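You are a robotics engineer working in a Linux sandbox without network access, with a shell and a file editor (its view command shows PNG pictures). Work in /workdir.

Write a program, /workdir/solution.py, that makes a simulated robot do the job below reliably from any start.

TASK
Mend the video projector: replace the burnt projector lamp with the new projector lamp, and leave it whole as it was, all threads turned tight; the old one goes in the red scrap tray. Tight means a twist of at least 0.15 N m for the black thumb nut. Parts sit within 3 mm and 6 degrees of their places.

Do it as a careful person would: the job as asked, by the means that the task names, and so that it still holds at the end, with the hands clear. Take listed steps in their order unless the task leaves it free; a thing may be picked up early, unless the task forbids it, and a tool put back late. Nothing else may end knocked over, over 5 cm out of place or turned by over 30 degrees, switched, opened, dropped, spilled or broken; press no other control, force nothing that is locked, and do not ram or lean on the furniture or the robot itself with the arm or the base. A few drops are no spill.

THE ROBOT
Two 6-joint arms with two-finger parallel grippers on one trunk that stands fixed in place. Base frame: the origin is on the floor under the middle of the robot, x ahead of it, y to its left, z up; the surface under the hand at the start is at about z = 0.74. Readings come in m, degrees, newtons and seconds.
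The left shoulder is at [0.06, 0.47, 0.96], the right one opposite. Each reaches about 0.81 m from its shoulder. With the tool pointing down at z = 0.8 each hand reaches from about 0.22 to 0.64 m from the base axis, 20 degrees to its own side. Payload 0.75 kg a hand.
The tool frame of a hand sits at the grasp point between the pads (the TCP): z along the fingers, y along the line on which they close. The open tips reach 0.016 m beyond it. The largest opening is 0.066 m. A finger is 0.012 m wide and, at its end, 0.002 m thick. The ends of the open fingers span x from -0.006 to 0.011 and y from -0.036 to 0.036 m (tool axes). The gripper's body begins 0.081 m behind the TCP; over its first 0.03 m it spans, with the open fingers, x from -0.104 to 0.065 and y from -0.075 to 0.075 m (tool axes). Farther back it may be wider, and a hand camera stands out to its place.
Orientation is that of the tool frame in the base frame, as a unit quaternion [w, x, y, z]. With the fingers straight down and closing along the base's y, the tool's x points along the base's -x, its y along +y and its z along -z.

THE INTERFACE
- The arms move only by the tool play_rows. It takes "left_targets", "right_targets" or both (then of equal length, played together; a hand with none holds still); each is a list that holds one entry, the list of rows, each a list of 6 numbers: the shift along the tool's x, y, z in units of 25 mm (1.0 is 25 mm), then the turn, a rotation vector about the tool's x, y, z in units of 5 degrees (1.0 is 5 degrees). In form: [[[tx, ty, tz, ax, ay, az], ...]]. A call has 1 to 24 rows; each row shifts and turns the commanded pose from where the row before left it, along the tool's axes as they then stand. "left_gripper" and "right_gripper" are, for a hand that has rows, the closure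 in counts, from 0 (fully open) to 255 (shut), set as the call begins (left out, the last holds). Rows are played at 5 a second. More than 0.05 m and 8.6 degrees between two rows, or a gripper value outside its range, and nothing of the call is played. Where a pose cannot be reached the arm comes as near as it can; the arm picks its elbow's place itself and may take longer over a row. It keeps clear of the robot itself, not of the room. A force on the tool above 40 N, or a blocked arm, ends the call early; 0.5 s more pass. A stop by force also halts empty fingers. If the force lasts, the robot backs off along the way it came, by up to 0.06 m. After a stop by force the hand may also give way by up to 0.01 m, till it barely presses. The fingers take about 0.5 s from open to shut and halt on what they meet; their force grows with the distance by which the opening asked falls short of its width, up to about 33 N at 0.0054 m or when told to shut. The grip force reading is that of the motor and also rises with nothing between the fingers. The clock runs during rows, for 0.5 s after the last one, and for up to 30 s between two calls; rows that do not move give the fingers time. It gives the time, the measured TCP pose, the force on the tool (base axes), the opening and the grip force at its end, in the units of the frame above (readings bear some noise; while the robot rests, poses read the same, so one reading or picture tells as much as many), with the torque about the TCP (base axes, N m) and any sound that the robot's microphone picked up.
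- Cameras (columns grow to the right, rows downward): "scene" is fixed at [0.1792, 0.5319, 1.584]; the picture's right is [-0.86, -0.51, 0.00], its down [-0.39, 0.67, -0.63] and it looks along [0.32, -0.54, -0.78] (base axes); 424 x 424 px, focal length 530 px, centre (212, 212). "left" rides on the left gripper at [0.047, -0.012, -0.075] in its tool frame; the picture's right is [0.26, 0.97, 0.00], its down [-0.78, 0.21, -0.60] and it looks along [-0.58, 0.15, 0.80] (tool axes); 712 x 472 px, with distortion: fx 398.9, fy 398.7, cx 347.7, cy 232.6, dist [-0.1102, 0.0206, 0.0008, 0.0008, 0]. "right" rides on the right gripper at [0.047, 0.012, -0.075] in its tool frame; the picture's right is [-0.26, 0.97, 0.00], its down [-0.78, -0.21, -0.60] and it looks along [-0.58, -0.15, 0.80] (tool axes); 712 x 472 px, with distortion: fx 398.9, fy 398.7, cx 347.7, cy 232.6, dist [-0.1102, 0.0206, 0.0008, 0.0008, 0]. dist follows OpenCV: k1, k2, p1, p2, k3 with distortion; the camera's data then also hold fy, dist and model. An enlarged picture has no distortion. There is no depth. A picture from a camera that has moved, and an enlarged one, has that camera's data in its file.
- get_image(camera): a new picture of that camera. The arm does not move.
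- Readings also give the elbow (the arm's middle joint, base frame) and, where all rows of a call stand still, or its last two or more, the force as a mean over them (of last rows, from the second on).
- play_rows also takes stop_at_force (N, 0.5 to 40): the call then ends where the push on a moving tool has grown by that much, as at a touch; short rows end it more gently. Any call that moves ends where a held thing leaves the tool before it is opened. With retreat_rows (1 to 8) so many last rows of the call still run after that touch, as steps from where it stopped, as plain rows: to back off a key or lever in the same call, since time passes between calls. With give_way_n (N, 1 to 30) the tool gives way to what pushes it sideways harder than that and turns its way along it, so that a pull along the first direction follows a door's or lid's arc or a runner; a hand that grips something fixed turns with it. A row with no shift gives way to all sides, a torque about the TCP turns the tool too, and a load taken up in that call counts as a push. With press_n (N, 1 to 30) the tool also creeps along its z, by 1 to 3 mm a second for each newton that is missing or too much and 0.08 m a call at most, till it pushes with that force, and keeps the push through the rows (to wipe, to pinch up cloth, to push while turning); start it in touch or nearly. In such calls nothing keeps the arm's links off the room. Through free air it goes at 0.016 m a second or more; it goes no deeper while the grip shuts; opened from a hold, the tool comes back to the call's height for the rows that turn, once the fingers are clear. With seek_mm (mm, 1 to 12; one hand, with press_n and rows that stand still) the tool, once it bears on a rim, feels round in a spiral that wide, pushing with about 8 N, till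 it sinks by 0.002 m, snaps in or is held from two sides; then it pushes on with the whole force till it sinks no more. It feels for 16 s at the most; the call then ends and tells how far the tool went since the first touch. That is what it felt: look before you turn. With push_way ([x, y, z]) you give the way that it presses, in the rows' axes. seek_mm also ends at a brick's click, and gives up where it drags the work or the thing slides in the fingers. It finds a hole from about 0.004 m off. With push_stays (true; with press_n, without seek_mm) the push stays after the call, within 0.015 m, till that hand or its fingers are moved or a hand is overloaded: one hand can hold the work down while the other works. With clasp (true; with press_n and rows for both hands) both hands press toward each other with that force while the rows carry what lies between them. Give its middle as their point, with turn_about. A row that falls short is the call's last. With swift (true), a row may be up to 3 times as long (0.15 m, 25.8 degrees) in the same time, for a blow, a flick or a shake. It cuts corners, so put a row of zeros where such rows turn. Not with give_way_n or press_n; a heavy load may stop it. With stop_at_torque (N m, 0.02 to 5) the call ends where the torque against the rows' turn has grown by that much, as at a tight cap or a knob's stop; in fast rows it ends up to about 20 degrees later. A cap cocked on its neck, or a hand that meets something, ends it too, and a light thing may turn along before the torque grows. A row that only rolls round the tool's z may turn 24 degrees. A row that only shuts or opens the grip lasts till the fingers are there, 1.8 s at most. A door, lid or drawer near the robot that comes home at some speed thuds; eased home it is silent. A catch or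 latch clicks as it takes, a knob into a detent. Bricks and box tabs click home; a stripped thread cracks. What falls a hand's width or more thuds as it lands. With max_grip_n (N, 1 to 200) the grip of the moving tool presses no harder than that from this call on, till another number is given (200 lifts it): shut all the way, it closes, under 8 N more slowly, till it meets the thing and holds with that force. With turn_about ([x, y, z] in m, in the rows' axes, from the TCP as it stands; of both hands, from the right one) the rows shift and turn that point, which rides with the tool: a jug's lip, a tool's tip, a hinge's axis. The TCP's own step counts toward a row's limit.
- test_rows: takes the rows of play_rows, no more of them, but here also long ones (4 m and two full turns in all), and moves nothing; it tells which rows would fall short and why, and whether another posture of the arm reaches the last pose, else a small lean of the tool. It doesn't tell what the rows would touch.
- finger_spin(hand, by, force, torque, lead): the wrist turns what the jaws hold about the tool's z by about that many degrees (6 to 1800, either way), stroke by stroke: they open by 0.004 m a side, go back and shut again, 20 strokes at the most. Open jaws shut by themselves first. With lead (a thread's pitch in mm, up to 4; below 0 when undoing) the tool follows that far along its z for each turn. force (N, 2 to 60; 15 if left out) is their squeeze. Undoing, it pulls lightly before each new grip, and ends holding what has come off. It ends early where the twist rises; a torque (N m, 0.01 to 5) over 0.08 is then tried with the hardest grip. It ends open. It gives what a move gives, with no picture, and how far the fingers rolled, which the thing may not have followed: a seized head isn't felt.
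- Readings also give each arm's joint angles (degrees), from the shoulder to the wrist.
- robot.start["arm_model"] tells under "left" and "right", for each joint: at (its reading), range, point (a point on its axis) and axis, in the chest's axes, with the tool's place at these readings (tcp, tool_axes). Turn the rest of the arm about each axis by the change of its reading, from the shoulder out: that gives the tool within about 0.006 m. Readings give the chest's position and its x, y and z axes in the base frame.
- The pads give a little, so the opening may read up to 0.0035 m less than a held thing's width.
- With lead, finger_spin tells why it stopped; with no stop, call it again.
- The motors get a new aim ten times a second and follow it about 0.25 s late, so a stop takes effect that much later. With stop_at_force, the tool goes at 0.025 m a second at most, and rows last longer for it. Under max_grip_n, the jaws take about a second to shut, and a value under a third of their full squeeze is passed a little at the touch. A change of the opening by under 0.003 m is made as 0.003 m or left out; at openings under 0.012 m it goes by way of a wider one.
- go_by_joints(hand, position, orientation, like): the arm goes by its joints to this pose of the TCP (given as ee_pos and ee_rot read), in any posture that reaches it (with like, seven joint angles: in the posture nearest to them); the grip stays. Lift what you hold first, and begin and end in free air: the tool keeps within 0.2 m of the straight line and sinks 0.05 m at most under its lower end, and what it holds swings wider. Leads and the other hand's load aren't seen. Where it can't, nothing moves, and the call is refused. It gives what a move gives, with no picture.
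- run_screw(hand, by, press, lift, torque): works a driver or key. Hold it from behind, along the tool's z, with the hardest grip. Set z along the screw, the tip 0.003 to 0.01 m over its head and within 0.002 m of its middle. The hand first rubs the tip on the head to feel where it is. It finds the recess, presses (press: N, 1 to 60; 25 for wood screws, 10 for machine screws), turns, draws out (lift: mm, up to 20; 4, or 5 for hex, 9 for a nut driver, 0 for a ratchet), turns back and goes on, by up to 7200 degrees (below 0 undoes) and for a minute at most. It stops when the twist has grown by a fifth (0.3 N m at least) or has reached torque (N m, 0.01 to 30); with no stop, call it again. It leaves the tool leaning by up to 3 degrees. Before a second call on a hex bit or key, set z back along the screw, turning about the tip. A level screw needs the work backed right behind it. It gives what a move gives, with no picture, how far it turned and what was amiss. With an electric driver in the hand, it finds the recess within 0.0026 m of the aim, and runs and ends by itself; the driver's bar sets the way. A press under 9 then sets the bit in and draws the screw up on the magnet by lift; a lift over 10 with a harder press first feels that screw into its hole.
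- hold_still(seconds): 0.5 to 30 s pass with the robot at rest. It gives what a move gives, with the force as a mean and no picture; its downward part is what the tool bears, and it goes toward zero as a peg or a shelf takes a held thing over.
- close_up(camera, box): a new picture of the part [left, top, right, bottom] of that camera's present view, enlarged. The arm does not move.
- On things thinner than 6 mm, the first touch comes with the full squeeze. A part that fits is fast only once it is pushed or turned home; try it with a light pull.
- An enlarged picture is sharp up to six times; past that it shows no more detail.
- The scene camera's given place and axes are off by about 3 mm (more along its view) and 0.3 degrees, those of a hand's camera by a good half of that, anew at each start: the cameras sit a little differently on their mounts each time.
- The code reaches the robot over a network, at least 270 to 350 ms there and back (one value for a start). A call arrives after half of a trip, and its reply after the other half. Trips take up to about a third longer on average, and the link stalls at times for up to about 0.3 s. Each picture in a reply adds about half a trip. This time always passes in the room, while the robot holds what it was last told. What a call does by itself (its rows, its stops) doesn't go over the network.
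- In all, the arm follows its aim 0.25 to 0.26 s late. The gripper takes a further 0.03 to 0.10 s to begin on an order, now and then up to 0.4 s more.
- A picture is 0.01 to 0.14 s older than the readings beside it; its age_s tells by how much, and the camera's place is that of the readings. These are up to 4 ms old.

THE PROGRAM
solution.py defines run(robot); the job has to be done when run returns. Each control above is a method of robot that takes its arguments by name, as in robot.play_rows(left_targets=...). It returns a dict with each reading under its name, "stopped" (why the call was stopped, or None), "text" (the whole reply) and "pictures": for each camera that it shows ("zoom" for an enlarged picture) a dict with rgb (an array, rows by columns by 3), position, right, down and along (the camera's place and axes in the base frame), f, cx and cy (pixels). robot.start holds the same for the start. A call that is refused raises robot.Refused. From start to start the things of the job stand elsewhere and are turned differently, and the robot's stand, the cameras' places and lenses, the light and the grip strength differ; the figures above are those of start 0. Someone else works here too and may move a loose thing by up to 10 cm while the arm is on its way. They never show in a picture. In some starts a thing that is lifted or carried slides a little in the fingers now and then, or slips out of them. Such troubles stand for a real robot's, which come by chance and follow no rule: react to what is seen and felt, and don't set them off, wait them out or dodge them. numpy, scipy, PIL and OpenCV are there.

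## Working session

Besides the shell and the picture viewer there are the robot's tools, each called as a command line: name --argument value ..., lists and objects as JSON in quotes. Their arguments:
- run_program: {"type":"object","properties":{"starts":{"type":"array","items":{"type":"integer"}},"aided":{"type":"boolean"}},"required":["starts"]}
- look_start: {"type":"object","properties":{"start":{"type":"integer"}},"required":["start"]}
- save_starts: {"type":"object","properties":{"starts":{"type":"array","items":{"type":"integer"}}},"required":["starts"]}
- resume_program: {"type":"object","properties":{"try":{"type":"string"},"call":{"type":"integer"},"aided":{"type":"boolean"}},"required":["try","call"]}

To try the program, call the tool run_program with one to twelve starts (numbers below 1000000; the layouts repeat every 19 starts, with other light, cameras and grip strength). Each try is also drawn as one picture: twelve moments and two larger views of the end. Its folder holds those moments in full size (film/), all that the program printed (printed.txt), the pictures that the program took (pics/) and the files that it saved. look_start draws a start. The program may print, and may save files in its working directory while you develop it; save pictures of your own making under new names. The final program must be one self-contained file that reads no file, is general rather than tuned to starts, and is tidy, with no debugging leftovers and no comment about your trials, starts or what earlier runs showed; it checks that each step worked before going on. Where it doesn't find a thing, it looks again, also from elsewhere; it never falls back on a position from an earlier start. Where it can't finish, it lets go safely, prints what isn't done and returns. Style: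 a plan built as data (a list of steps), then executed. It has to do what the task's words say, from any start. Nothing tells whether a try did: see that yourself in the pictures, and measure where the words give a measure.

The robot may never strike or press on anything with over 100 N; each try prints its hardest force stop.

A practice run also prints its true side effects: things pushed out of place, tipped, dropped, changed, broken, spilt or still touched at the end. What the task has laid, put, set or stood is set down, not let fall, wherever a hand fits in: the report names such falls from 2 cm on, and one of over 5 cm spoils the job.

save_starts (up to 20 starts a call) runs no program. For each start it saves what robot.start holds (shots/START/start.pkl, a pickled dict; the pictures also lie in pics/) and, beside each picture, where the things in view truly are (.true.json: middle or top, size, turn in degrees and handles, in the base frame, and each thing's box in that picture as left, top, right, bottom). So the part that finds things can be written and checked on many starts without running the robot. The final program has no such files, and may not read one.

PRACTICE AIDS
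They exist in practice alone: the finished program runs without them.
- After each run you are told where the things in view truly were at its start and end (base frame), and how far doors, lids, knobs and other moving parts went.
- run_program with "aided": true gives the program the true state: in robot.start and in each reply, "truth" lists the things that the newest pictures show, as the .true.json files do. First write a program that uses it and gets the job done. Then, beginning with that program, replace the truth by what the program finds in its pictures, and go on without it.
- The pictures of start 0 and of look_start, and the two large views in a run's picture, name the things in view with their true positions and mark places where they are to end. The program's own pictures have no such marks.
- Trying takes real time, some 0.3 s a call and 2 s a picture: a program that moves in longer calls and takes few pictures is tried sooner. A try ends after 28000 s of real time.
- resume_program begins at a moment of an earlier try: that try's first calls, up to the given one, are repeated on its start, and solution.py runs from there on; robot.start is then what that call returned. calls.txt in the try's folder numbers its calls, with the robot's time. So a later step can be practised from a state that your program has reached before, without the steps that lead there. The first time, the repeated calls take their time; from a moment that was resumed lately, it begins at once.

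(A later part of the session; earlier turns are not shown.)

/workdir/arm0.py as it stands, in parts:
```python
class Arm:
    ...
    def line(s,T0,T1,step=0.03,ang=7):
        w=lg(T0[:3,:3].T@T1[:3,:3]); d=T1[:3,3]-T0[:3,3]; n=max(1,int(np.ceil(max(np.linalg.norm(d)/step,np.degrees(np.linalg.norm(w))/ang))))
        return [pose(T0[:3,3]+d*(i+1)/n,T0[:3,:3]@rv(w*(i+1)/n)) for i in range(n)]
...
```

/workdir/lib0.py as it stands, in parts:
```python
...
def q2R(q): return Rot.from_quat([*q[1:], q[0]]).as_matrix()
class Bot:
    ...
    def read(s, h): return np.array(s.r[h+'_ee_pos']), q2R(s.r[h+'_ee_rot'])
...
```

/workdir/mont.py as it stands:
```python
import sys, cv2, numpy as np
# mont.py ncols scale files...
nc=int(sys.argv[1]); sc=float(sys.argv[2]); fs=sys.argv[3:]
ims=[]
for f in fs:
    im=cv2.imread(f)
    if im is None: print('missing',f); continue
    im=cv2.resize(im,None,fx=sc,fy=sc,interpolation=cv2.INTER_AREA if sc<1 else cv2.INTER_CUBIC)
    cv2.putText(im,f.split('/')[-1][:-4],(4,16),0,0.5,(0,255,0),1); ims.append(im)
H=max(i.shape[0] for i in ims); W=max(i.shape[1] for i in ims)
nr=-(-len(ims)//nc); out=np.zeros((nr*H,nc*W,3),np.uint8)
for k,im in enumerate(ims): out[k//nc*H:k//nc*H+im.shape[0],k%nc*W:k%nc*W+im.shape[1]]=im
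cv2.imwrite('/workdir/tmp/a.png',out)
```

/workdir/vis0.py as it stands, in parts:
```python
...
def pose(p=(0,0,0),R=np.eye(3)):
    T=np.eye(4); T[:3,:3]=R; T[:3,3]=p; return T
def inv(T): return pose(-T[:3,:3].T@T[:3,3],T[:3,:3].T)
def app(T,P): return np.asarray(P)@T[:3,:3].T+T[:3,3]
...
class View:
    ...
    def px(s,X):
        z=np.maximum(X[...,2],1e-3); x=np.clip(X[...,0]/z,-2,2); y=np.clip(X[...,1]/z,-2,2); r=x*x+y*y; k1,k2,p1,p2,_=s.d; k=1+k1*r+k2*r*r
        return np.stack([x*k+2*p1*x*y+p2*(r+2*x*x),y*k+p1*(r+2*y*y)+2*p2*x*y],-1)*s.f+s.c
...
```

```bash
cd /workdir; ls -la --time-style=full-iso runs | tail -4; for r in $(ls -d runs/* | tail -4); do echo $r; grep -v "^back\|^go\|^settle" $r/log.txt | cut -c1-150 | head -70; done
```

```text
drwxr-xr-x  4 agent agent 4096 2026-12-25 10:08:13.036913401 +0000 012_start18
drwxr-xr-x  4 agent agent 4096 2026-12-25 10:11:23.848921449 +0000 012_start3
drwxr-xr-x  4 agent agent 4096 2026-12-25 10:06:42.196909570 +0000 012_start5
drwxr-xr-x  4 agent agent 4096 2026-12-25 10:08:35.744914359 +0000 012_start8
runs/012_start18
lean 0
sight ns0 0.85 0.08 DP [ 2.   1.4 -2.8] RE [-0.11 -1.28 -3.73]
lean 0
undo0 t=27.6 [ 0.4982 -0.1419  0.8714] [0.4 0.4] F [4.6, 4.8, 7.6] M [-0.02, 0.1, -0.1] w 0.0238 g 22.2 q6 -164.3 []
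undo1 t=38.0 [ 0.4964 -0.1423  0.8709] [-0.3 -0.2] F [0.6, 0.1, 5.8] M [-0.09, -0.18, -0.09] w 0.0238 g 22.1 q6 -164.1 []
[[0.497, -0.029, 0.858], [0.497, -0.141, 0.86]]
undo2 t=48.9 [ 0.4969 -0.1422  0.8703] [-0.2 -0.3] F [-2.7, -2.1, 5.9] M [0.25, 0.02, -0.1] w 0.0224 g 22.3 q6 -163.5 []
undo3 t=59.2 [ 0.499  -0.1415  0.8732] [-0.   0.1] F [0.4, 1.5, 1.1] M [-0.09, 0.11, -0.1] w 0.0224 g 18.5 q6 -163.8 []
undo4 t=69.5 [ 0.4982 -0.1417  0.8719] [-0.1 -0.2] F [-1.3, -0.4, 0.4] M [-0.01, -0.12, -0.06] w 0.0233 g 20.6 q6 -164.0 []
[[0.497, -0.029, 0.858], [0.497, -0.141, 0.862]]
undo5 t=80.5 [ 0.4977 -0.1421  0.8723] [-0.2 -0.3] F [6.9, 5.3, 4.9] M [-0.16, 0.02, -0.09] w 0.024 g 22.6 q6 -164.0 []
pull t=82.4 [ 0.4948 -0.1428  0.8729] [-1.  -0.4] F [-4.4, -3.7, -13.2] M [0.17, -0.11, -0.08] w 0.024 g 22.8 q6 -164.4 []
[[0.495, -0.03, 0.858], [0.494, -0.142, 0.863]]
undo6 t=94.6 [ 0.497  -0.1423  0.8749] [-0.4 -0.5] F [-2.9, -2.1, 1.3] M [0.02, -0.06, -0.03] w 0.0224 g 20.2 q6 -163.7 []
pull t=96.4 [ 0.4961 -0.1429  0.8805] [-1.  -0.8] F [-5.0, -3.1, -2.6] M [0.0, -0.11, -0.07] w 0.0224 g 21.0 q6 -164.0 []
[[0.495, -0.03, 0.858], [0.493, -0.142, 0.875]]
CKPT n 116.3
lean 13
sight ms0 0.78 0.09 DP [ 2.8  2.7 -4.5] RE [ 0.82 -0.39 -2.83]
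lean 10
undo0 t=141.2 [ 0.4967 -0.0316  0.8701] [7.2 7.5] F [2.8, 2.0, -4.1] M [0.14, -0.03, -0.04] w 0.0227 g 19.7 q6 -164.6 []
undo1 t=150.9 [ 0.4967 -0.0317  0.8728] [7.3 7.7] F [0.5, 0.1, -2.5] M [0.16, -0.09, -0.07] w 0.0224 g 18.7 q6 -163.7 []
[[0.495, -0.03, 0.86], [0.323, -0.202, 0.759]]
STOP stopped in row 10 (right hand): the held thing left the tool; the commanded pose is now the measured one
undo2 t=159.9 [ 0.4842 -0.024   0.8785] [6.3 7.6] F [0.5, 2.2, 1.3] M [-0.1, 0.22, 0.02] w 0.0013 g 0.6 q6 76.2 ['stopped in row 10 (right hand): the 
runs/012_start3
lean 0
sight ns0 0.83 0.08 DP [ 0.6 -0.1 -2.1] RE [-2.05 -1.28 -1.83]
lean 0
undo0 t=28.3 [ 0.4469 -0.1903  0.8732] [0.1 0.5] F [0.7, 1.3, 6.2] M [-0.01, 0.15, -0.13] w 0.024 g 22.2 q6 -163.6 []
undo1 t=39.1 [ 0.4464 -0.1904  0.8708] [-0.1  0.3] F [0.0, 0.3, 6.2] M [-0.03, -0.01, -0.09] w 0.0238 g 22.2 q6 -164.1 []
[[0.447, -0.079, 0.858], [0.447, -0.191, 0.86]]
undo2 t=50.6 [ 0.4439 -0.191   0.8699] [-0.8 -0.2] F [-2.1, -1.0, 6.0] M [-0.13, 0.05, -0.11] w 0.0224 g 22.5 q6 -163.8 []
undo3 t=61.1 [ 0.4466 -0.1903  0.8705] [-0.3  0.1] F [-0.4, 1.5, -0.3] M [-0.13, -0.04, -0.07] w 0.0224 g 18.5 q6 -164.3 []
undo4 t=71.7 [ 0.4457 -0.1906  0.871 ] [-0.7 -0. ] F [1.4, 2.2, 1.5] M [-0.14, 0.04, -0.11] w 0.0235 g 22.2 q6 -164.6 []
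[[0.447, -0.079, 0.858], [0.447, -0.191, 0.862]]
undo5 t=82.7 [ 0.4448 -0.1908  0.872 ] [-0.9 -0.3] F [0.0, 1.5, 2.3] M [-0.16, 0.01, -0.1] w 0.024 g 22.6 q6 -163.7 []
pull t=84.6 [ 0.4429 -0.1914  0.8724] [-1.5 -0.3] F [-1.6, 0.5, -14.2] M [0.08, -0.12, -0.1] w 0.024 g 22.4 q6 -164.1 []
[[0.445, -0.08, 0.858], [0.444, -0.192, 0.863]]
undo6 t=97.4 [ 0.4452 -0.1914  0.8732] [-0.9 -0.1] F [-2.4, -0.1, 0.8] M [0.0, -0.06, -0.05] w 0.0224 g 22.3 q6 -164.0 []
pull t=99.4 [ 0.4444 -0.192   0.879 ] [-1.7 -0.5] F [0.5, -0.8, -3.7] M [0.05, -0.03, -0.08] w 0.0224 g 21.9 q6 -164.4 []
[[0.445, -0.08, 0.858], [0.443, -0.194, 0.878]]
CKPT n 120.3
lean 0
sight ms0 0.79 0.13 DP [ 2.1  1.3 -1.5] RE [-1.29 -1.72 -1.25]
lean 0
undo0 t=147.7 [ 0.4476 -0.0776  0.8758] [0.2 0.5] F [2.0, 2.7, 4.1] M [-0.15, 0.05, -0.03] w 0.0222 g 20.7 q6 -164.3 []
undo1 t=159.3 [ 0.4482 -0.0774  0.8737] [0.4 0.6] F [1.5, 2.4, 3.2] M [-0.13, -0.04, -0.08] w 0.0222 g 26.2 q6 -164.1 []
[[0.445, -0.08, 0.86], [0.277, -0.251, 0.759]]
undo2 t=169.3 [ 0.4468 -0.078   0.8726] [0.1 0.3] F [-1.7, -0.3, 0.6] M [-0.08, -0.06, -0.1] w 0.0238 g 22.1 q6 -163.2 []
undo3 t=180.1 [ 0.446  -0.0785  0.8724] [-0.   0.2] F [-4.3, -4.2, -0.4] M [-0.08, -0.15, -0.07] w 0.024 g 22.8 q6 -164.0 []
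undo4 t=190.8 [ 0.4459 -0.0786  0.8728] [-0.   0.2] F [-3.3, -0.4, 0.8] M [-0.15, 0.01, -0.06] w 0.0224 g 22.0 q6 -163.8 []
[[0.445, -0.08, 0.862], [0.277, -0.251, 0.759]]
undo5 t=202.0 [ 0.4461 -0.0782  0.8744] [-0.1  0. ] F [0.5, 3.1, 4.9] M [-0.18, 0.04, -0.08] w 0.0224 g 18.8 q6 -163.9 []
pull t=203.9 [ 0.4458 -0.0784  0.8747] [-0.6 -0.2] F [-5.3, -4.2, -12.1] M [0.23, -0.21, -0.06] w 0.0224 g 18.6 q6 -164.3 []
[[0.445, -0.08, 0.863], [0.277, -0.251, 0.759]]
undo6 t=216.5 [ 0.4459 -0.0785  0.8727] [-0.4 -0.3] F [-0.7, -0.7, -0.5] M [-0.08, 0.07, -0.04] w 0.0238 g 22.5 q6 -164.0 []
pull t=218.4 [ 0.4451 -0.0793  0.8766] [-0.8 -0.6] F [-1.8, -1.3, -2.3] M [0.03, -0.03, -0.04] w 0.0238 g 22.3 q6 -164.4 []
[[0.445, -0.081, 0.868], [0.277, -0.251, 0.759]]
undo7 t=231.0 [ 0.4461 -0.0787  0.8743] [-0.3 -0. ] F [2.3, 2.5, 3.1] M [0.04, 0.07, -0.1] w 0.024 g 22.3 q6 -163.9 []
pull t=232.9 [ 0.4455 -0.0795  0.879 ] [-0.7 -0.2] F [-3.0, -2.2, -2.3] M [0.08, -0.03, -0.03] w 0.024 g 22.1 q6 -164.3 []
[[0.445, -0.082, 0.874], [0.277, -0.251, 0.759]]
CKPT m 253.8
glean 0
sight c0 0.89 0.12 DP [ 3.2  1.1 -2.2] RE [-1.84 -1.6  -1.15]
glean 0
grip t=270.6 [ 0.4482 -0.1351  0.8694] [ 0.1 -0.1] F [2.4, 2.6, 5.8] M [-0.06, 0.19, 0.08] w 0.011 g 32.9 q6 37.8 []
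lift t=273.5 [ 0.4471 -0.1352  0.8779] [-0.6 -0.6] F [5.2, 4.3, -7.8] M [0.25, -0.2, -0.02] w 0.011 g 32.9 q6 38.1 []
lift t=274.8 [ 0.4442 -0.1386  0.9065] [-1.7 -1.7] F [-0.2, -0.6, -3.8] M [0.05, 0.0, 0.08] w 0.011 g 33.4 q6 38.3 []
CKPT c 290.7
[{'name': 'new projector lamp', 'centre': [0.457, 0.156, 0.786], 'size': [0.058, 0.07, 0.067], 'yaw': -14.0, 'tilt': 0, 'foot_top_z': [0.752, 0.819]},
CKPT b 303.0
runs/012_start5
lean 8
sight ns0 0.74 0.12 DP [-1.2 -0.3  1.7] RE [-5.06  2.99  3.55]
lean 7
undo0 t=27.1 [0.4449 0.0096 0.8698] [ 4.6 -5.2] F [-1.2, -2.1, 2.4] M [0.36, -0.07, -0.05] w 0.0224 g 20.8 q6 27.0 []
undo1 t=33.7 [0.4454 0.0081 0.8698] [ 4.6 -5.4] F [7.0, -7.9, 5.1] M [0.18, 0.21, -0.05] w 0.0228 g 21.8 q6 -56.5 []
[[0.447, 0.121, 0.858], [0.447, 0.009, 0.858]]
undo2 t=40.5 [0.444  0.0107 0.8673] [ 4.6 -5.1] F [8.7, -10.7, 3.3] M [0.05, 0.11, 0.0] w 0.0238 g 22.3 q6 -175.1 []
undo3 t=45.8 [0.4411 0.0138 0.8672] [ 4.4 -4.6] F [6.2, -6.9, 1.0] M [-0.09, 0.19, 0.02] w 0.0236 g 22.1 q6 -175.2 []
undo4 t=51.2 [0.4389 0.0165 0.8673] [ 4.7 -4.4] F [3.2, -4.6, 0.1] M [0.06, -0.03, 0.04] w 0.0228 g 22.7 q6 -175.3 []
[[0.447, 0.121, 0.858], [0.447, 0.009, 0.858]]
undo5 t=56.9 [0.4379 0.0173 0.8702] [ 4.6 -3.9] F [4.1, -7.3, 0.8] M [0.05, 0.21, 0.01] w 0.0216 g 22.4 q6 -175.4 []
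pull t=59.3 [0.4348 0.02   0.8712] [ 3.9 -3.1] F [4.8, -7.2, -2.6] M [0.19, 0.11, 0.05] w 0.0178 g 21.8 q6 -175.4 []
[[0.447, 0.121, 0.858], [0.447, 0.009, 0.858]]
undo6 t=66.9 [0.4516 0.0186 0.8821] [ 6.1 -4.3] F [-1.0, 1.5, 0.6] M [0.08, 0.06, 0.01] w 0.0 g 25.3 q6 -175.4 []
runs/012_start8
lean 0
sight ns0 0.8 0.13 DP [0.3 1.5 2.5] RE [-0.81 -0.75 -0.3 ]
lean 0
undo0 t=26.7 [ 0.4472 -0.0907  0.8699] [0.1 0.2] F [-2.9, -2.4, 6.1] M [0.1, 0.04, -0.07] w 0.0221 g 26.5 q6 -164.1 []
undo1 t=37.6 [ 0.4476 -0.0906  0.8698] [0.4 0.3] F [2.4, 2.0, 4.7] M [-0.02, 0.07, -0.08] w 0.0227 g 27.3 q6 -163.8 []
[[0.447, 0.021, 0.858], [0.447, -0.091, 0.86]]
undo2 t=49.0 [ 0.4493 -0.0898  0.8699] [0.8 1. ] F [4.0, 6.1, 1.1] M [0.15, 0.01, -0.07] w 0.0223 g 26.6 q6 -164.3 []
undo3 t=59.2 [ 0.4445 -0.0926  0.8701] [-0.3 -0.3] F [-3.3, -2.2, 3.0] M [0.04, -0.1, -0.03] w 0.0236 g 27.0 q6 -164.4 []
undo4 t=69.9 [ 0.4429 -0.0932  0.8705] [-0.8 -0.9] F [-1.3, 0.6, 7.9] M [0.0, -0.04, -0.09] w 0.0236 g 26.8 q6 -163.8 []
[[0.447, 0.02, 0.858], [0.446, -0.092, 0.862]]
undo5 t=81.6 [ 0.4447 -0.0923  0.871 ] [-0.7 -0.8] F [-2.5, -1.6, 2.3] M [-0.07, -0.09, -0.12] w 0.0223 g 26.4 q6 -164.0 []
pull t=83.4 [ 0.4437 -0.0925  0.8714] [-1.1 -1.1] F [-5.5, -3.2, -12.8] M [0.06, -0.2, -0.08] w 0.0223 g 27.1 q6 -164.4 []
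[[0.446, 0.02, 0.858], [0.446, -0.092, 0.863]]
undo6 t=96.3 [ 0.4451 -0.0921  0.8712] [-0.8 -0.8] F [0.4, 1.1, -0.1] M [-0.03, -0.01, -0.08] w 0.0232 g 27.2 q6 -163.8 []
pull t=98.1 [ 0.4448 -0.0925  0.8753] [-1.2 -1. ] F [0.7, 1.3, -4.1] M [0.05, -0.1, -0.06] w 0.0232 g 26.6 q6 -164.1 []
[[0.446, 0.02, 0.858], [0.445, -0.094, 0.874]]
CKPT n 118.4
lean 5
sight ms0 0.8 0.07 DP [9.7 6.5 1.1] RE [-0.37  2.21 -0.88]
lean 1
undo0 t=143.5 [0.4545 0.0229 0.8711] [ 1.7 -1.2] F [7.0, -5.8, -0.2] M [0.37, -0.07, -0.04] w 0.0223 g 27.0 q6 43.4 []
undo1 t=150.3 [0.4504 0.0218 0.8809] [ 1.3 -1.5] F [5.1, -5.1, 5.2] M [0.11, 0.1, -0.05] w 0.0 g 19.7 q6 10.2 []
```

```bash
cd /workdir && python mont.py 2 1 runs/012_start3/{c1,c2,b0,b1,b2,b3}.png; grep "^\[{" runs/012_start3/log.txt | tr '}' '\n' | grep -i "bar\|burnt\|video"; grep -n "^go\|^settle" runs/012_start8/log.txt | tail -8 | cut -c1-170; python -c "
import pickle,numpy as np
s=pickle.load(open('shots/0/start.pkl','rb'))
for h in ('left','right'):
    m=s['arm_model'][h]; print(h,m['axis'][6],m['tool_axes'][2],m['range'],m['at'])
"
```

```text
, {'name': 'orange retaining bar', 'centre': [0.444, -0.136, 0.839], 'size': [0.128, 0.016, 0.018], 'yaw': -91.0, 'tilt': 0, 'foot_top_z': [0.83, 0.847]
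, {'name': 'burnt projector lamp', 'centre': [0.445, -0.136, 0.812], 'size': [0.058, 0.07, 0.067], 'yaw': -91.0, 'tilt': 0, 'foot_top_z': [0.778, 0.845]
, {'name': 'video projector', 'centre': [0.437, -0.081, 0.807], 'size': [0.28, 0.206, 0.111], 'yaw': -91.0, 'tilt': 0, 'foot_top_z': [0.752, 0.863]
43:settle [-1.3 -2.6 13.3] [-0.9 -1.1 -0.2]
44:settle [ 0.3  1.6 -1. ] [-0.  -0.1  0.1]
47:go t=129.1 [0.4456 0.02   0.9115] [ 1.4 -1.8] F [-8.0, 9.3, -1.7] M [0.0, 0.01, -0.05] w 0.0661 g 0.1 q6 51.9 []
48:settle [1.4 0.1 1.5] [-0.   0.3  0.1]
49:settle [  0.1   3.1 -14.6] [ 1.   0.8 -0. ]
50:settle [1.7 0.2 4.8] [-0.3 -0.3  0.2]
51:settle [ 1.5 -0.4  9.3] [-0.8 -0.6  0.4]
52:go t=140.4 [0.4479 0.0208 0.8702] [ 0.8 -0.7] F [8.2, -10.9, -0.3] M [0.05, 0.05, -0.01] w 0.04 g 0.1 q6 -60.7 []
left [0.0125, -0.0184, 0.9998] [-0.0117, 0.0184, -0.9998] [[-175.0, 175.0], [-104.0, 70.0], [0.0, 0.0], [2.0, 178.0], [-175.0, 175.0], [-105.0, 126.0], [-175.0, 175.0]] [59.74, 9.76, 0.0, 74.3, 0.09, 97.21, 59.57]
right [-0.0157, -0.017, -0.9997] [-0.015, -0.017, -0.9997] [[-175.0, 175.0], [-104.0, 70.0], [0.0, 0.0], [2.0, 178.0], [-175.0, 175.0], [-105.0, 126.0], [-175.0, 175.0]] [50.97, 12.0, 0.0, 75.52, 0.09, 93.81, 50.82]
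```

View /workdir/tmp/a.png

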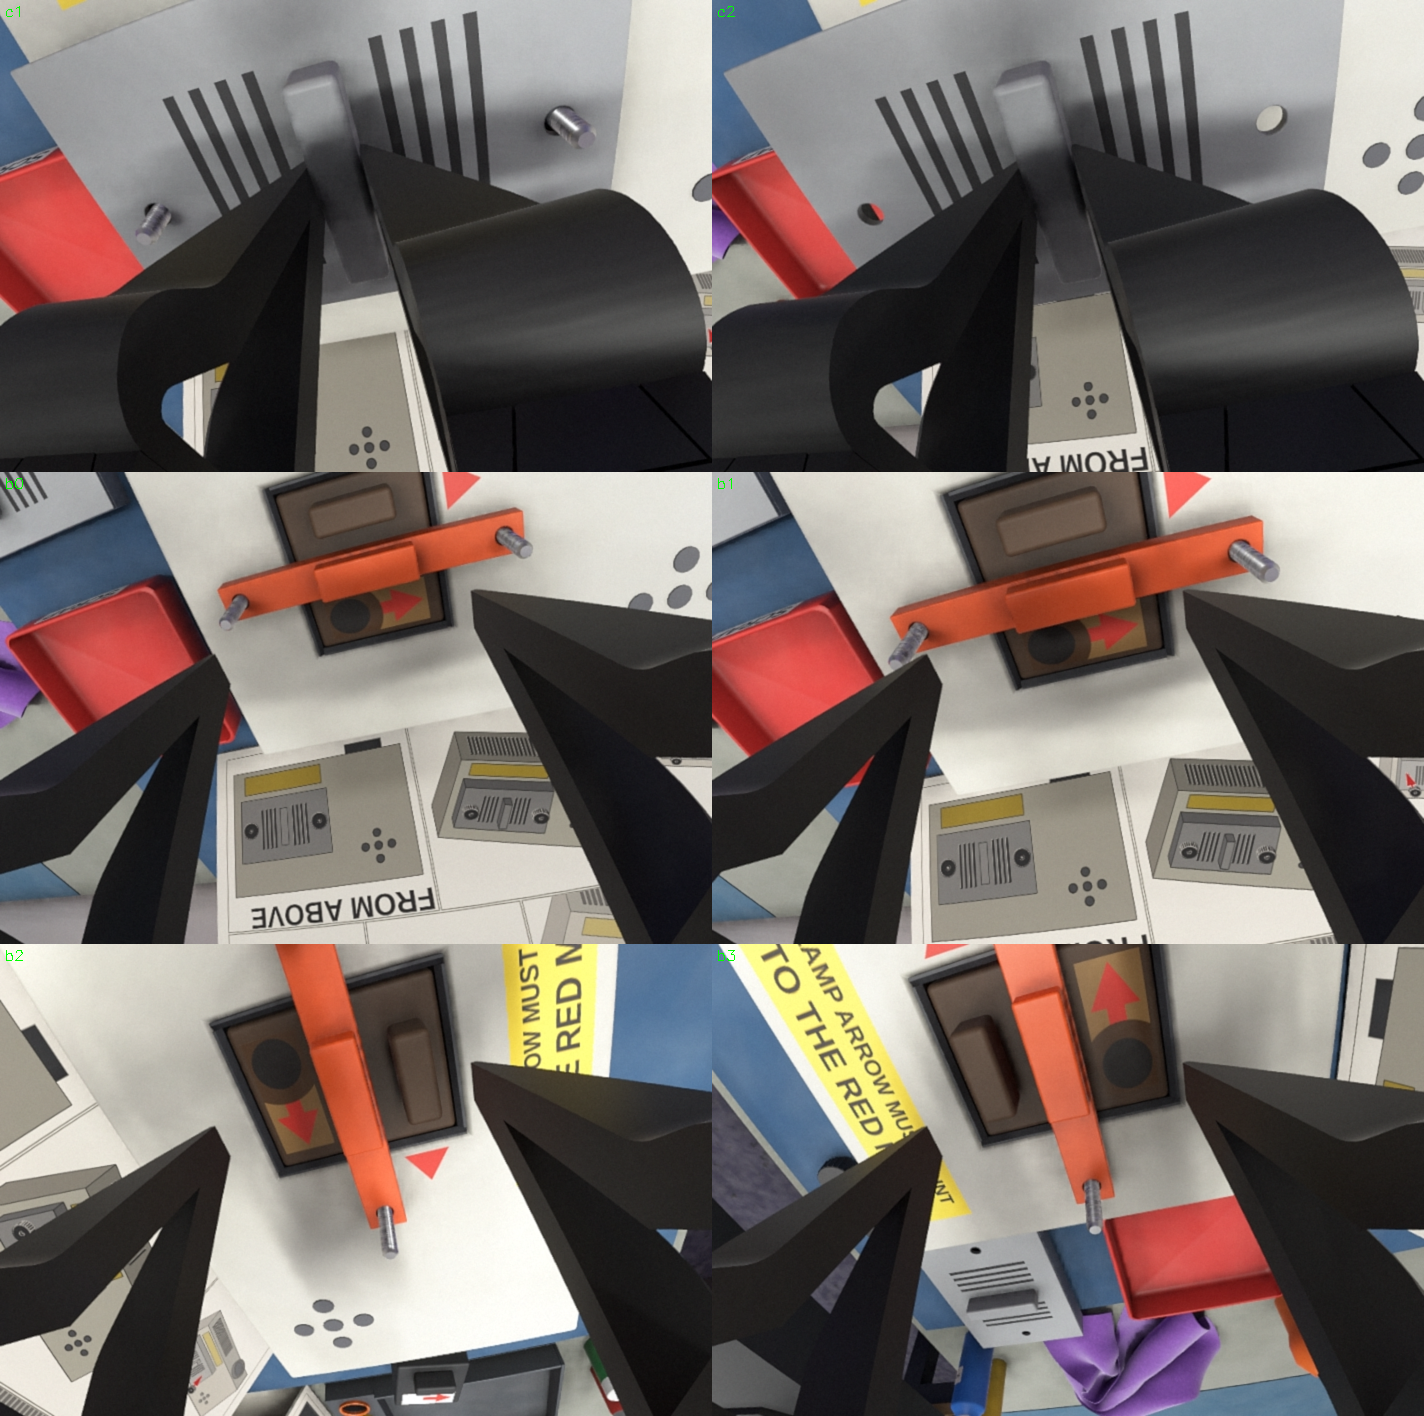

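```bash
cd /workdir && tail -16 runs/012_start18/log.txt | cut -c1-170; grep "^back" runs/012_start3/log.txt | cut -c1-120; python mont.py 3 0.75 runs/012_start18/{m1,mlost,nheld}.png runs/012_start3/{mheld,mheld2,putm}.png runs/012_start3/{nheld,nheld2,putc}.png
```

```text
settle [5.  0.9 6.7] [ 0.9 -0.9 -0.5]
settle [ 0.  -1.8 -1.3] [-0.3  0.  -0.3]
sight ms0 0.78 0.09 DP [ 2.8  2.7 -4.5] RE [ 0.82 -0.39 -2.83]
lean 10
go t=126.1 [ 0.4995 -0.0342  0.9   ] [6.9 6.8] F [-8.1, -9.3, -1.4] M [0.03, 0.02, 0.09] w 0.0656 g 0.0 q6 42.2 []
settle [-2.2  4.4 11.2] [ 0.7 -0.9  0.3]
settle [-0.4  0.7  0.9] [ 0.1 -0.   0.4]
settle [ 0.3 -0.1 -0.6] [0.2 0.2 0.4]
go t=136.0 [ 0.4937 -0.0295  0.8672] [7.  7.3] F [10.3, 10.9, -0.8] M [-0.08, 0.02, -0.09] w 0.04 g 0.0 q6 164.8 []
undo0 t=141.2 [ 0.4967 -0.0316  0.8701] [7.2 7.5] F [2.8, 2.0, -4.1] M [0.14, -0.03, -0.04] w 0.0227 g 19.7 q6 -164.6 []
back t=145.5 [ 0.495  -0.0299  0.87  ] [7.1 7.6] F [5.0, 4.4, -1.6] M [0.0, -0.08, 0.07] w 0.0374 g 0.0 q6 163.4 []
undo1 t=150.9 [ 0.4967 -0.0317  0.8728] [7.3 7.7] F [0.5, 0.1, -2.5] M [0.16, -0.09, -0.07] w 0.0224 g 18.7 q6 -163.7 []
[[0.495, -0.03, 0.86], [0.323, -0.202, 0.759]]
back t=155.5 [ 0.4942 -0.0308  0.8737] [7.  7.4] F [-0.7, -1.5, -2.0] M [-0.02, -0.01, 0.07] w 0.0374 g 0.0 q6 164.0 []
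STOP stopped in row 10 (right hand): the held thing left the tool; the commanded pose is now the measured one
undo2 t=159.9 [ 0.4842 -0.024   0.8785] [6.3 7.6] F [0.5, 2.2, 1.3] M [-0.1, 0.22, 0.02] w 0.0013 g 0.6 q6 76.2 ['stopped in row 10 (right hand): the held thing left the 
back t=32.8 [ 0.4465 -0.1905  0.8723] [-0.   0.4] F [-2.0, -1.5, 0.4] M [0.04, -0.03, 0.06] w 0.0378 g 0.0 q6 163.3 []
back t=44.0 [ 0.4456 -0.1907  0.8687] [-0.1  0.2] F [-0.6, -0.6, 0.3] M [-0.08, 0.04, 0.11] w 0.0378 g 0.1 q6 163.6 []
back t=54.9 [ 0.4467 -0.19    0.8696] [-0.2  0.1] F [1.6, 2.1, 0.5] M [-0.08, 0.03, 0.07] w 0.0374 g 0.0 q6 163.8 []
back t=65.4 [ 0.4459 -0.1917  0.8696] [-0.5 -0.1] F [-1.3, -0.1, 0.5] M [0.02, 0.04, 0.02] w 0.0374 g 0.1 q6 164.0 []
back t=76.6 [ 0.4466 -0.191   0.8707] [-0.5 -0.1] F [1.5, 1.6, -1.0] M [0.03, -0.06, 0.05] w 0.0374 g 0.0 q6 163.7 []
back t=91.0 [ 0.4471 -0.1908  0.8722] [-0.4 -0. ] F [2.8, 2.5, 0.1] M [0.02, -0.01, 0.04] w 0.0381 g 0.1 q6 163.9 []
back t=152.0 [ 0.4469 -0.0784  0.8735] [0.1 0.3] F [4.1, 3.5, -0.1] M [-0.08, -0.01, 0.06] w 0.0374 g 0.0 q6 163.2 []
back t=164.2 [ 0.4463 -0.0789  0.8718] [-0.   0.2] F [-1.4, -1.9, 0.7] M [-0.06, 0.05, 0.04] w 0.0374 g 0.1 q6 164.0 []
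back t=173.6 [ 0.4461 -0.0785  0.8719] [-0.1  0.3] F [-2.7, -2.8, -1.3] M [0.04, -0.06, 0.02] w 0.0378 g 0.1 q6 163.0 []
back t=184.4 [ 0.446  -0.0778  0.8725] [-0.   0.4] F [1.6, 1.7, 1.1] M [-0.11, 0.04, 0.09] w 0.0378 g 0.1 q6 163.6 []
back t=195.7 [ 0.4457 -0.0791  0.8725] [0.  0.1] F [-5.5, -4.7, -0.1] M [0.0, -0.06, 0.06] w 0.0374 g 0.0 q6 163.5 []
back t=210.3 [ 0.4458 -0.0791  0.8717] [-0.3 -0. ] F [-1.1, -0.8, 0.5] M [-0.04, 0.04, 0.03] w 0.0374 g 0.0 q6 163.9 []
back t=224.8 [ 0.4471 -0.0776  0.8747] [-0.   0.2] F [3.7, 3.9, 0.1] M [-0.1, 0.03, 0.01] w 0.0376 g 0.0 q6 164.1 []
```

View /workdir/tmp/a.png

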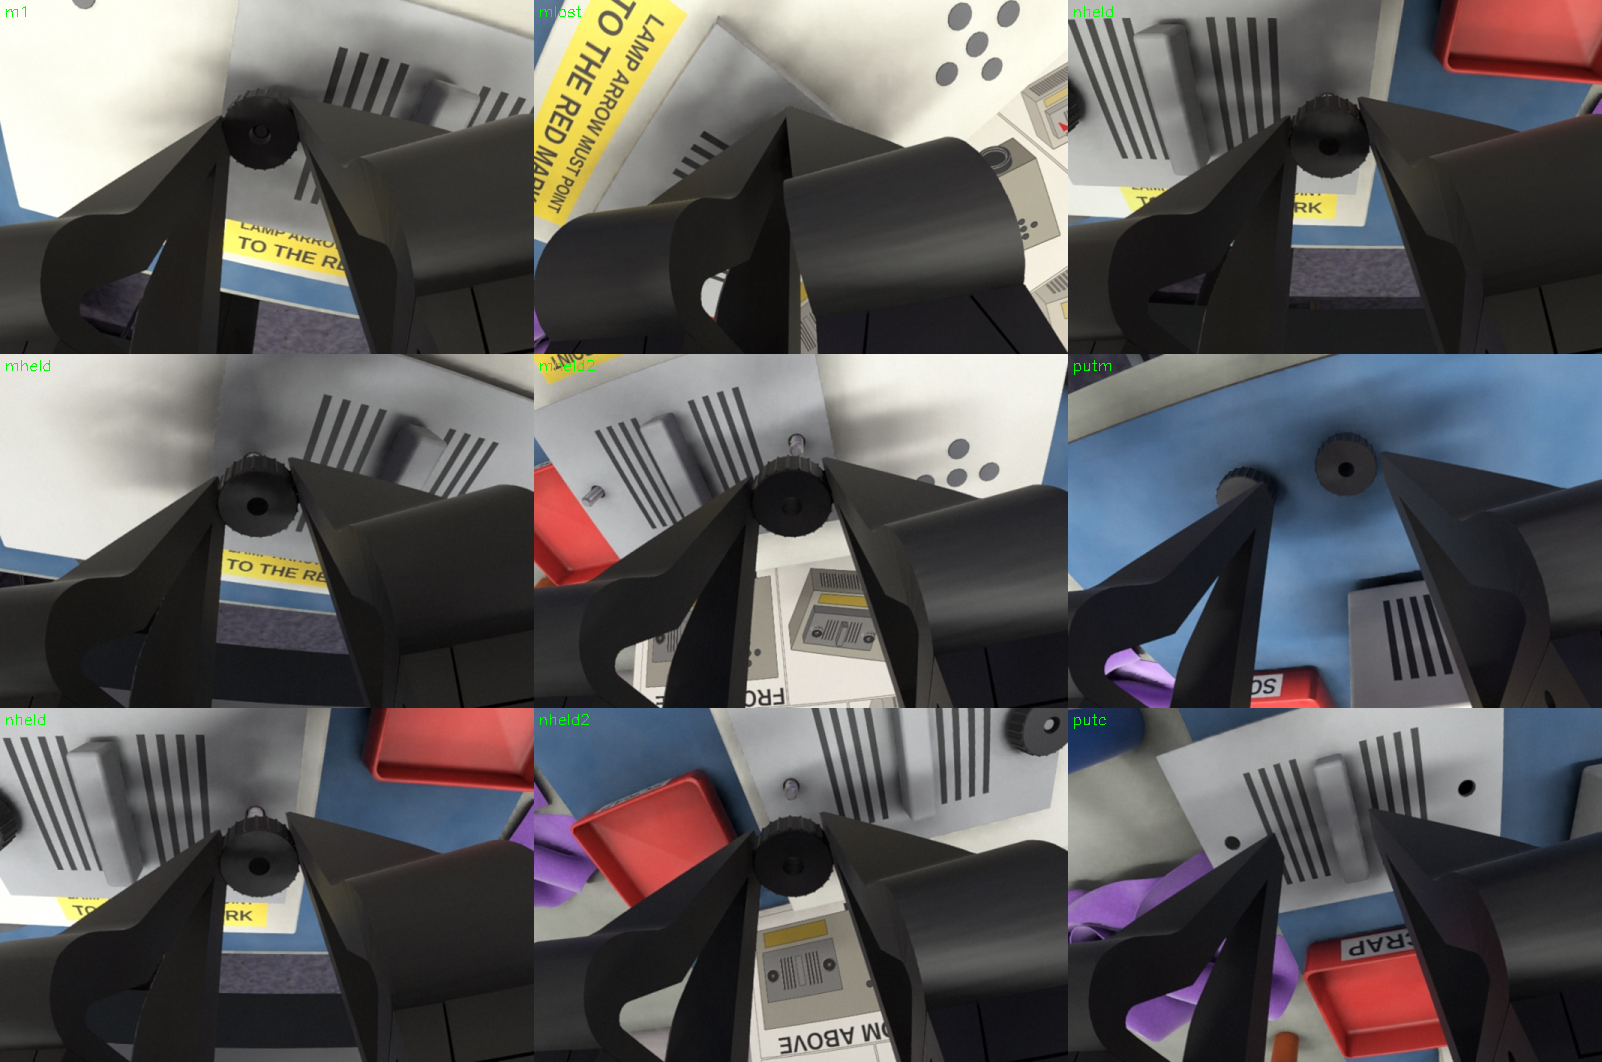

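```bash
cd /workdir && cat > dv2.py <<'EOF'
exec(open('/workdir/lib0.py').read()); exec(open('/workdir/vis0.py').read())
def ldv(f,ck=None):
    d=pickle.load(open(f+'.pkl','rb')); v=View(d['pic']); h=d['cam']; r=d['r']; v.r=r
    if h!='scene':
        v.Tr=pose(r[h+'_ee_pos'],q2R(r[h+'_ee_rot']))
        if ck:
            a=pickle.load(open(ck,'rb'))['arms'][h]; v.H=pose(v.Tr[:3,3]+a['DP'],a['RE']@v.Tr[:3,:3]); v.T=v.H@a['M']
    return v
def rectv(v,Tco,z,x0,x1,y0,y1,s=6,grid=10):
    xs=x1-np.arange(int((x1-x0)*s))/s; ys=y1-np.arange(int((y1-y0)*s))/s
    X,Y=np.meshgrid(xs,ys,indexing='ij'); u=v.px(app(Tco,np.stack([X,Y,np.full_like(X,z)],-1)*1e-3)).astype(np.float32)
    im=cv2.remap(np.ascontiguousarray(v.rgb[:,:,::-1]),u[...,0],u[...,1],cv2.INTER_CUBIC)
    for g in range(-(-x0//grid)*grid,x1+1,grid):
        r=int((x1-g)*s); cv2.line(im,(0,r),(10,r),(0,255,0),1); cv2.putText(im,str(g),(12,r+4),0,0.35,(0,200,0),1)
        for gy in range(-(-y0//grid)*grid,y1+1,grid): cv2.circle(im,(int((y1-gy)*s),r),1,(0,255,0),-1)
    for g in range(-(-y0//grid)*grid,y1+1,grid):
        r=int((y1-g)*s); cv2.line(im,(r,0),(r,10),(0,255,0),1); cv2.putText(im,str(g),(r-8,22),0,0.35,(0,200,0),1)
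    return im
def grid_save(ims,nc,f='/workdir/tmp/a.png'):
    H=max(i.shape[0] for i in ims); W=max(i.shape[1] for i in ims); nr=-(-len(ims)//nc); out=np.zeros((nr*H,nc*W,3),np.uint8)
    for k,im in enumerate(ims): out[k//nc*H:k//nc*H+im.shape[0],k%nc*W:k%nc*W+im.shape[1]]=im
    cv2.imwrite(f,out)
EOF
python - <<'EOF'
exec(open('/workdir/dv2.py').read())
R='runs/012_start3/'; O=pose([0.447,-0.135,0.830]); ims=[]
for n,z in (('b1',0),('b1',17),('b2',0),('b2',17),('b3',0),('b3',15)):
    v=ldv(R+n,R+'ck_b.pkl'); ims.append(rectv(v,inv(v.T)@O,z,-45,45,-70,70,5))
grid_save(ims,2)
EOF
```

```text
(no output)
```

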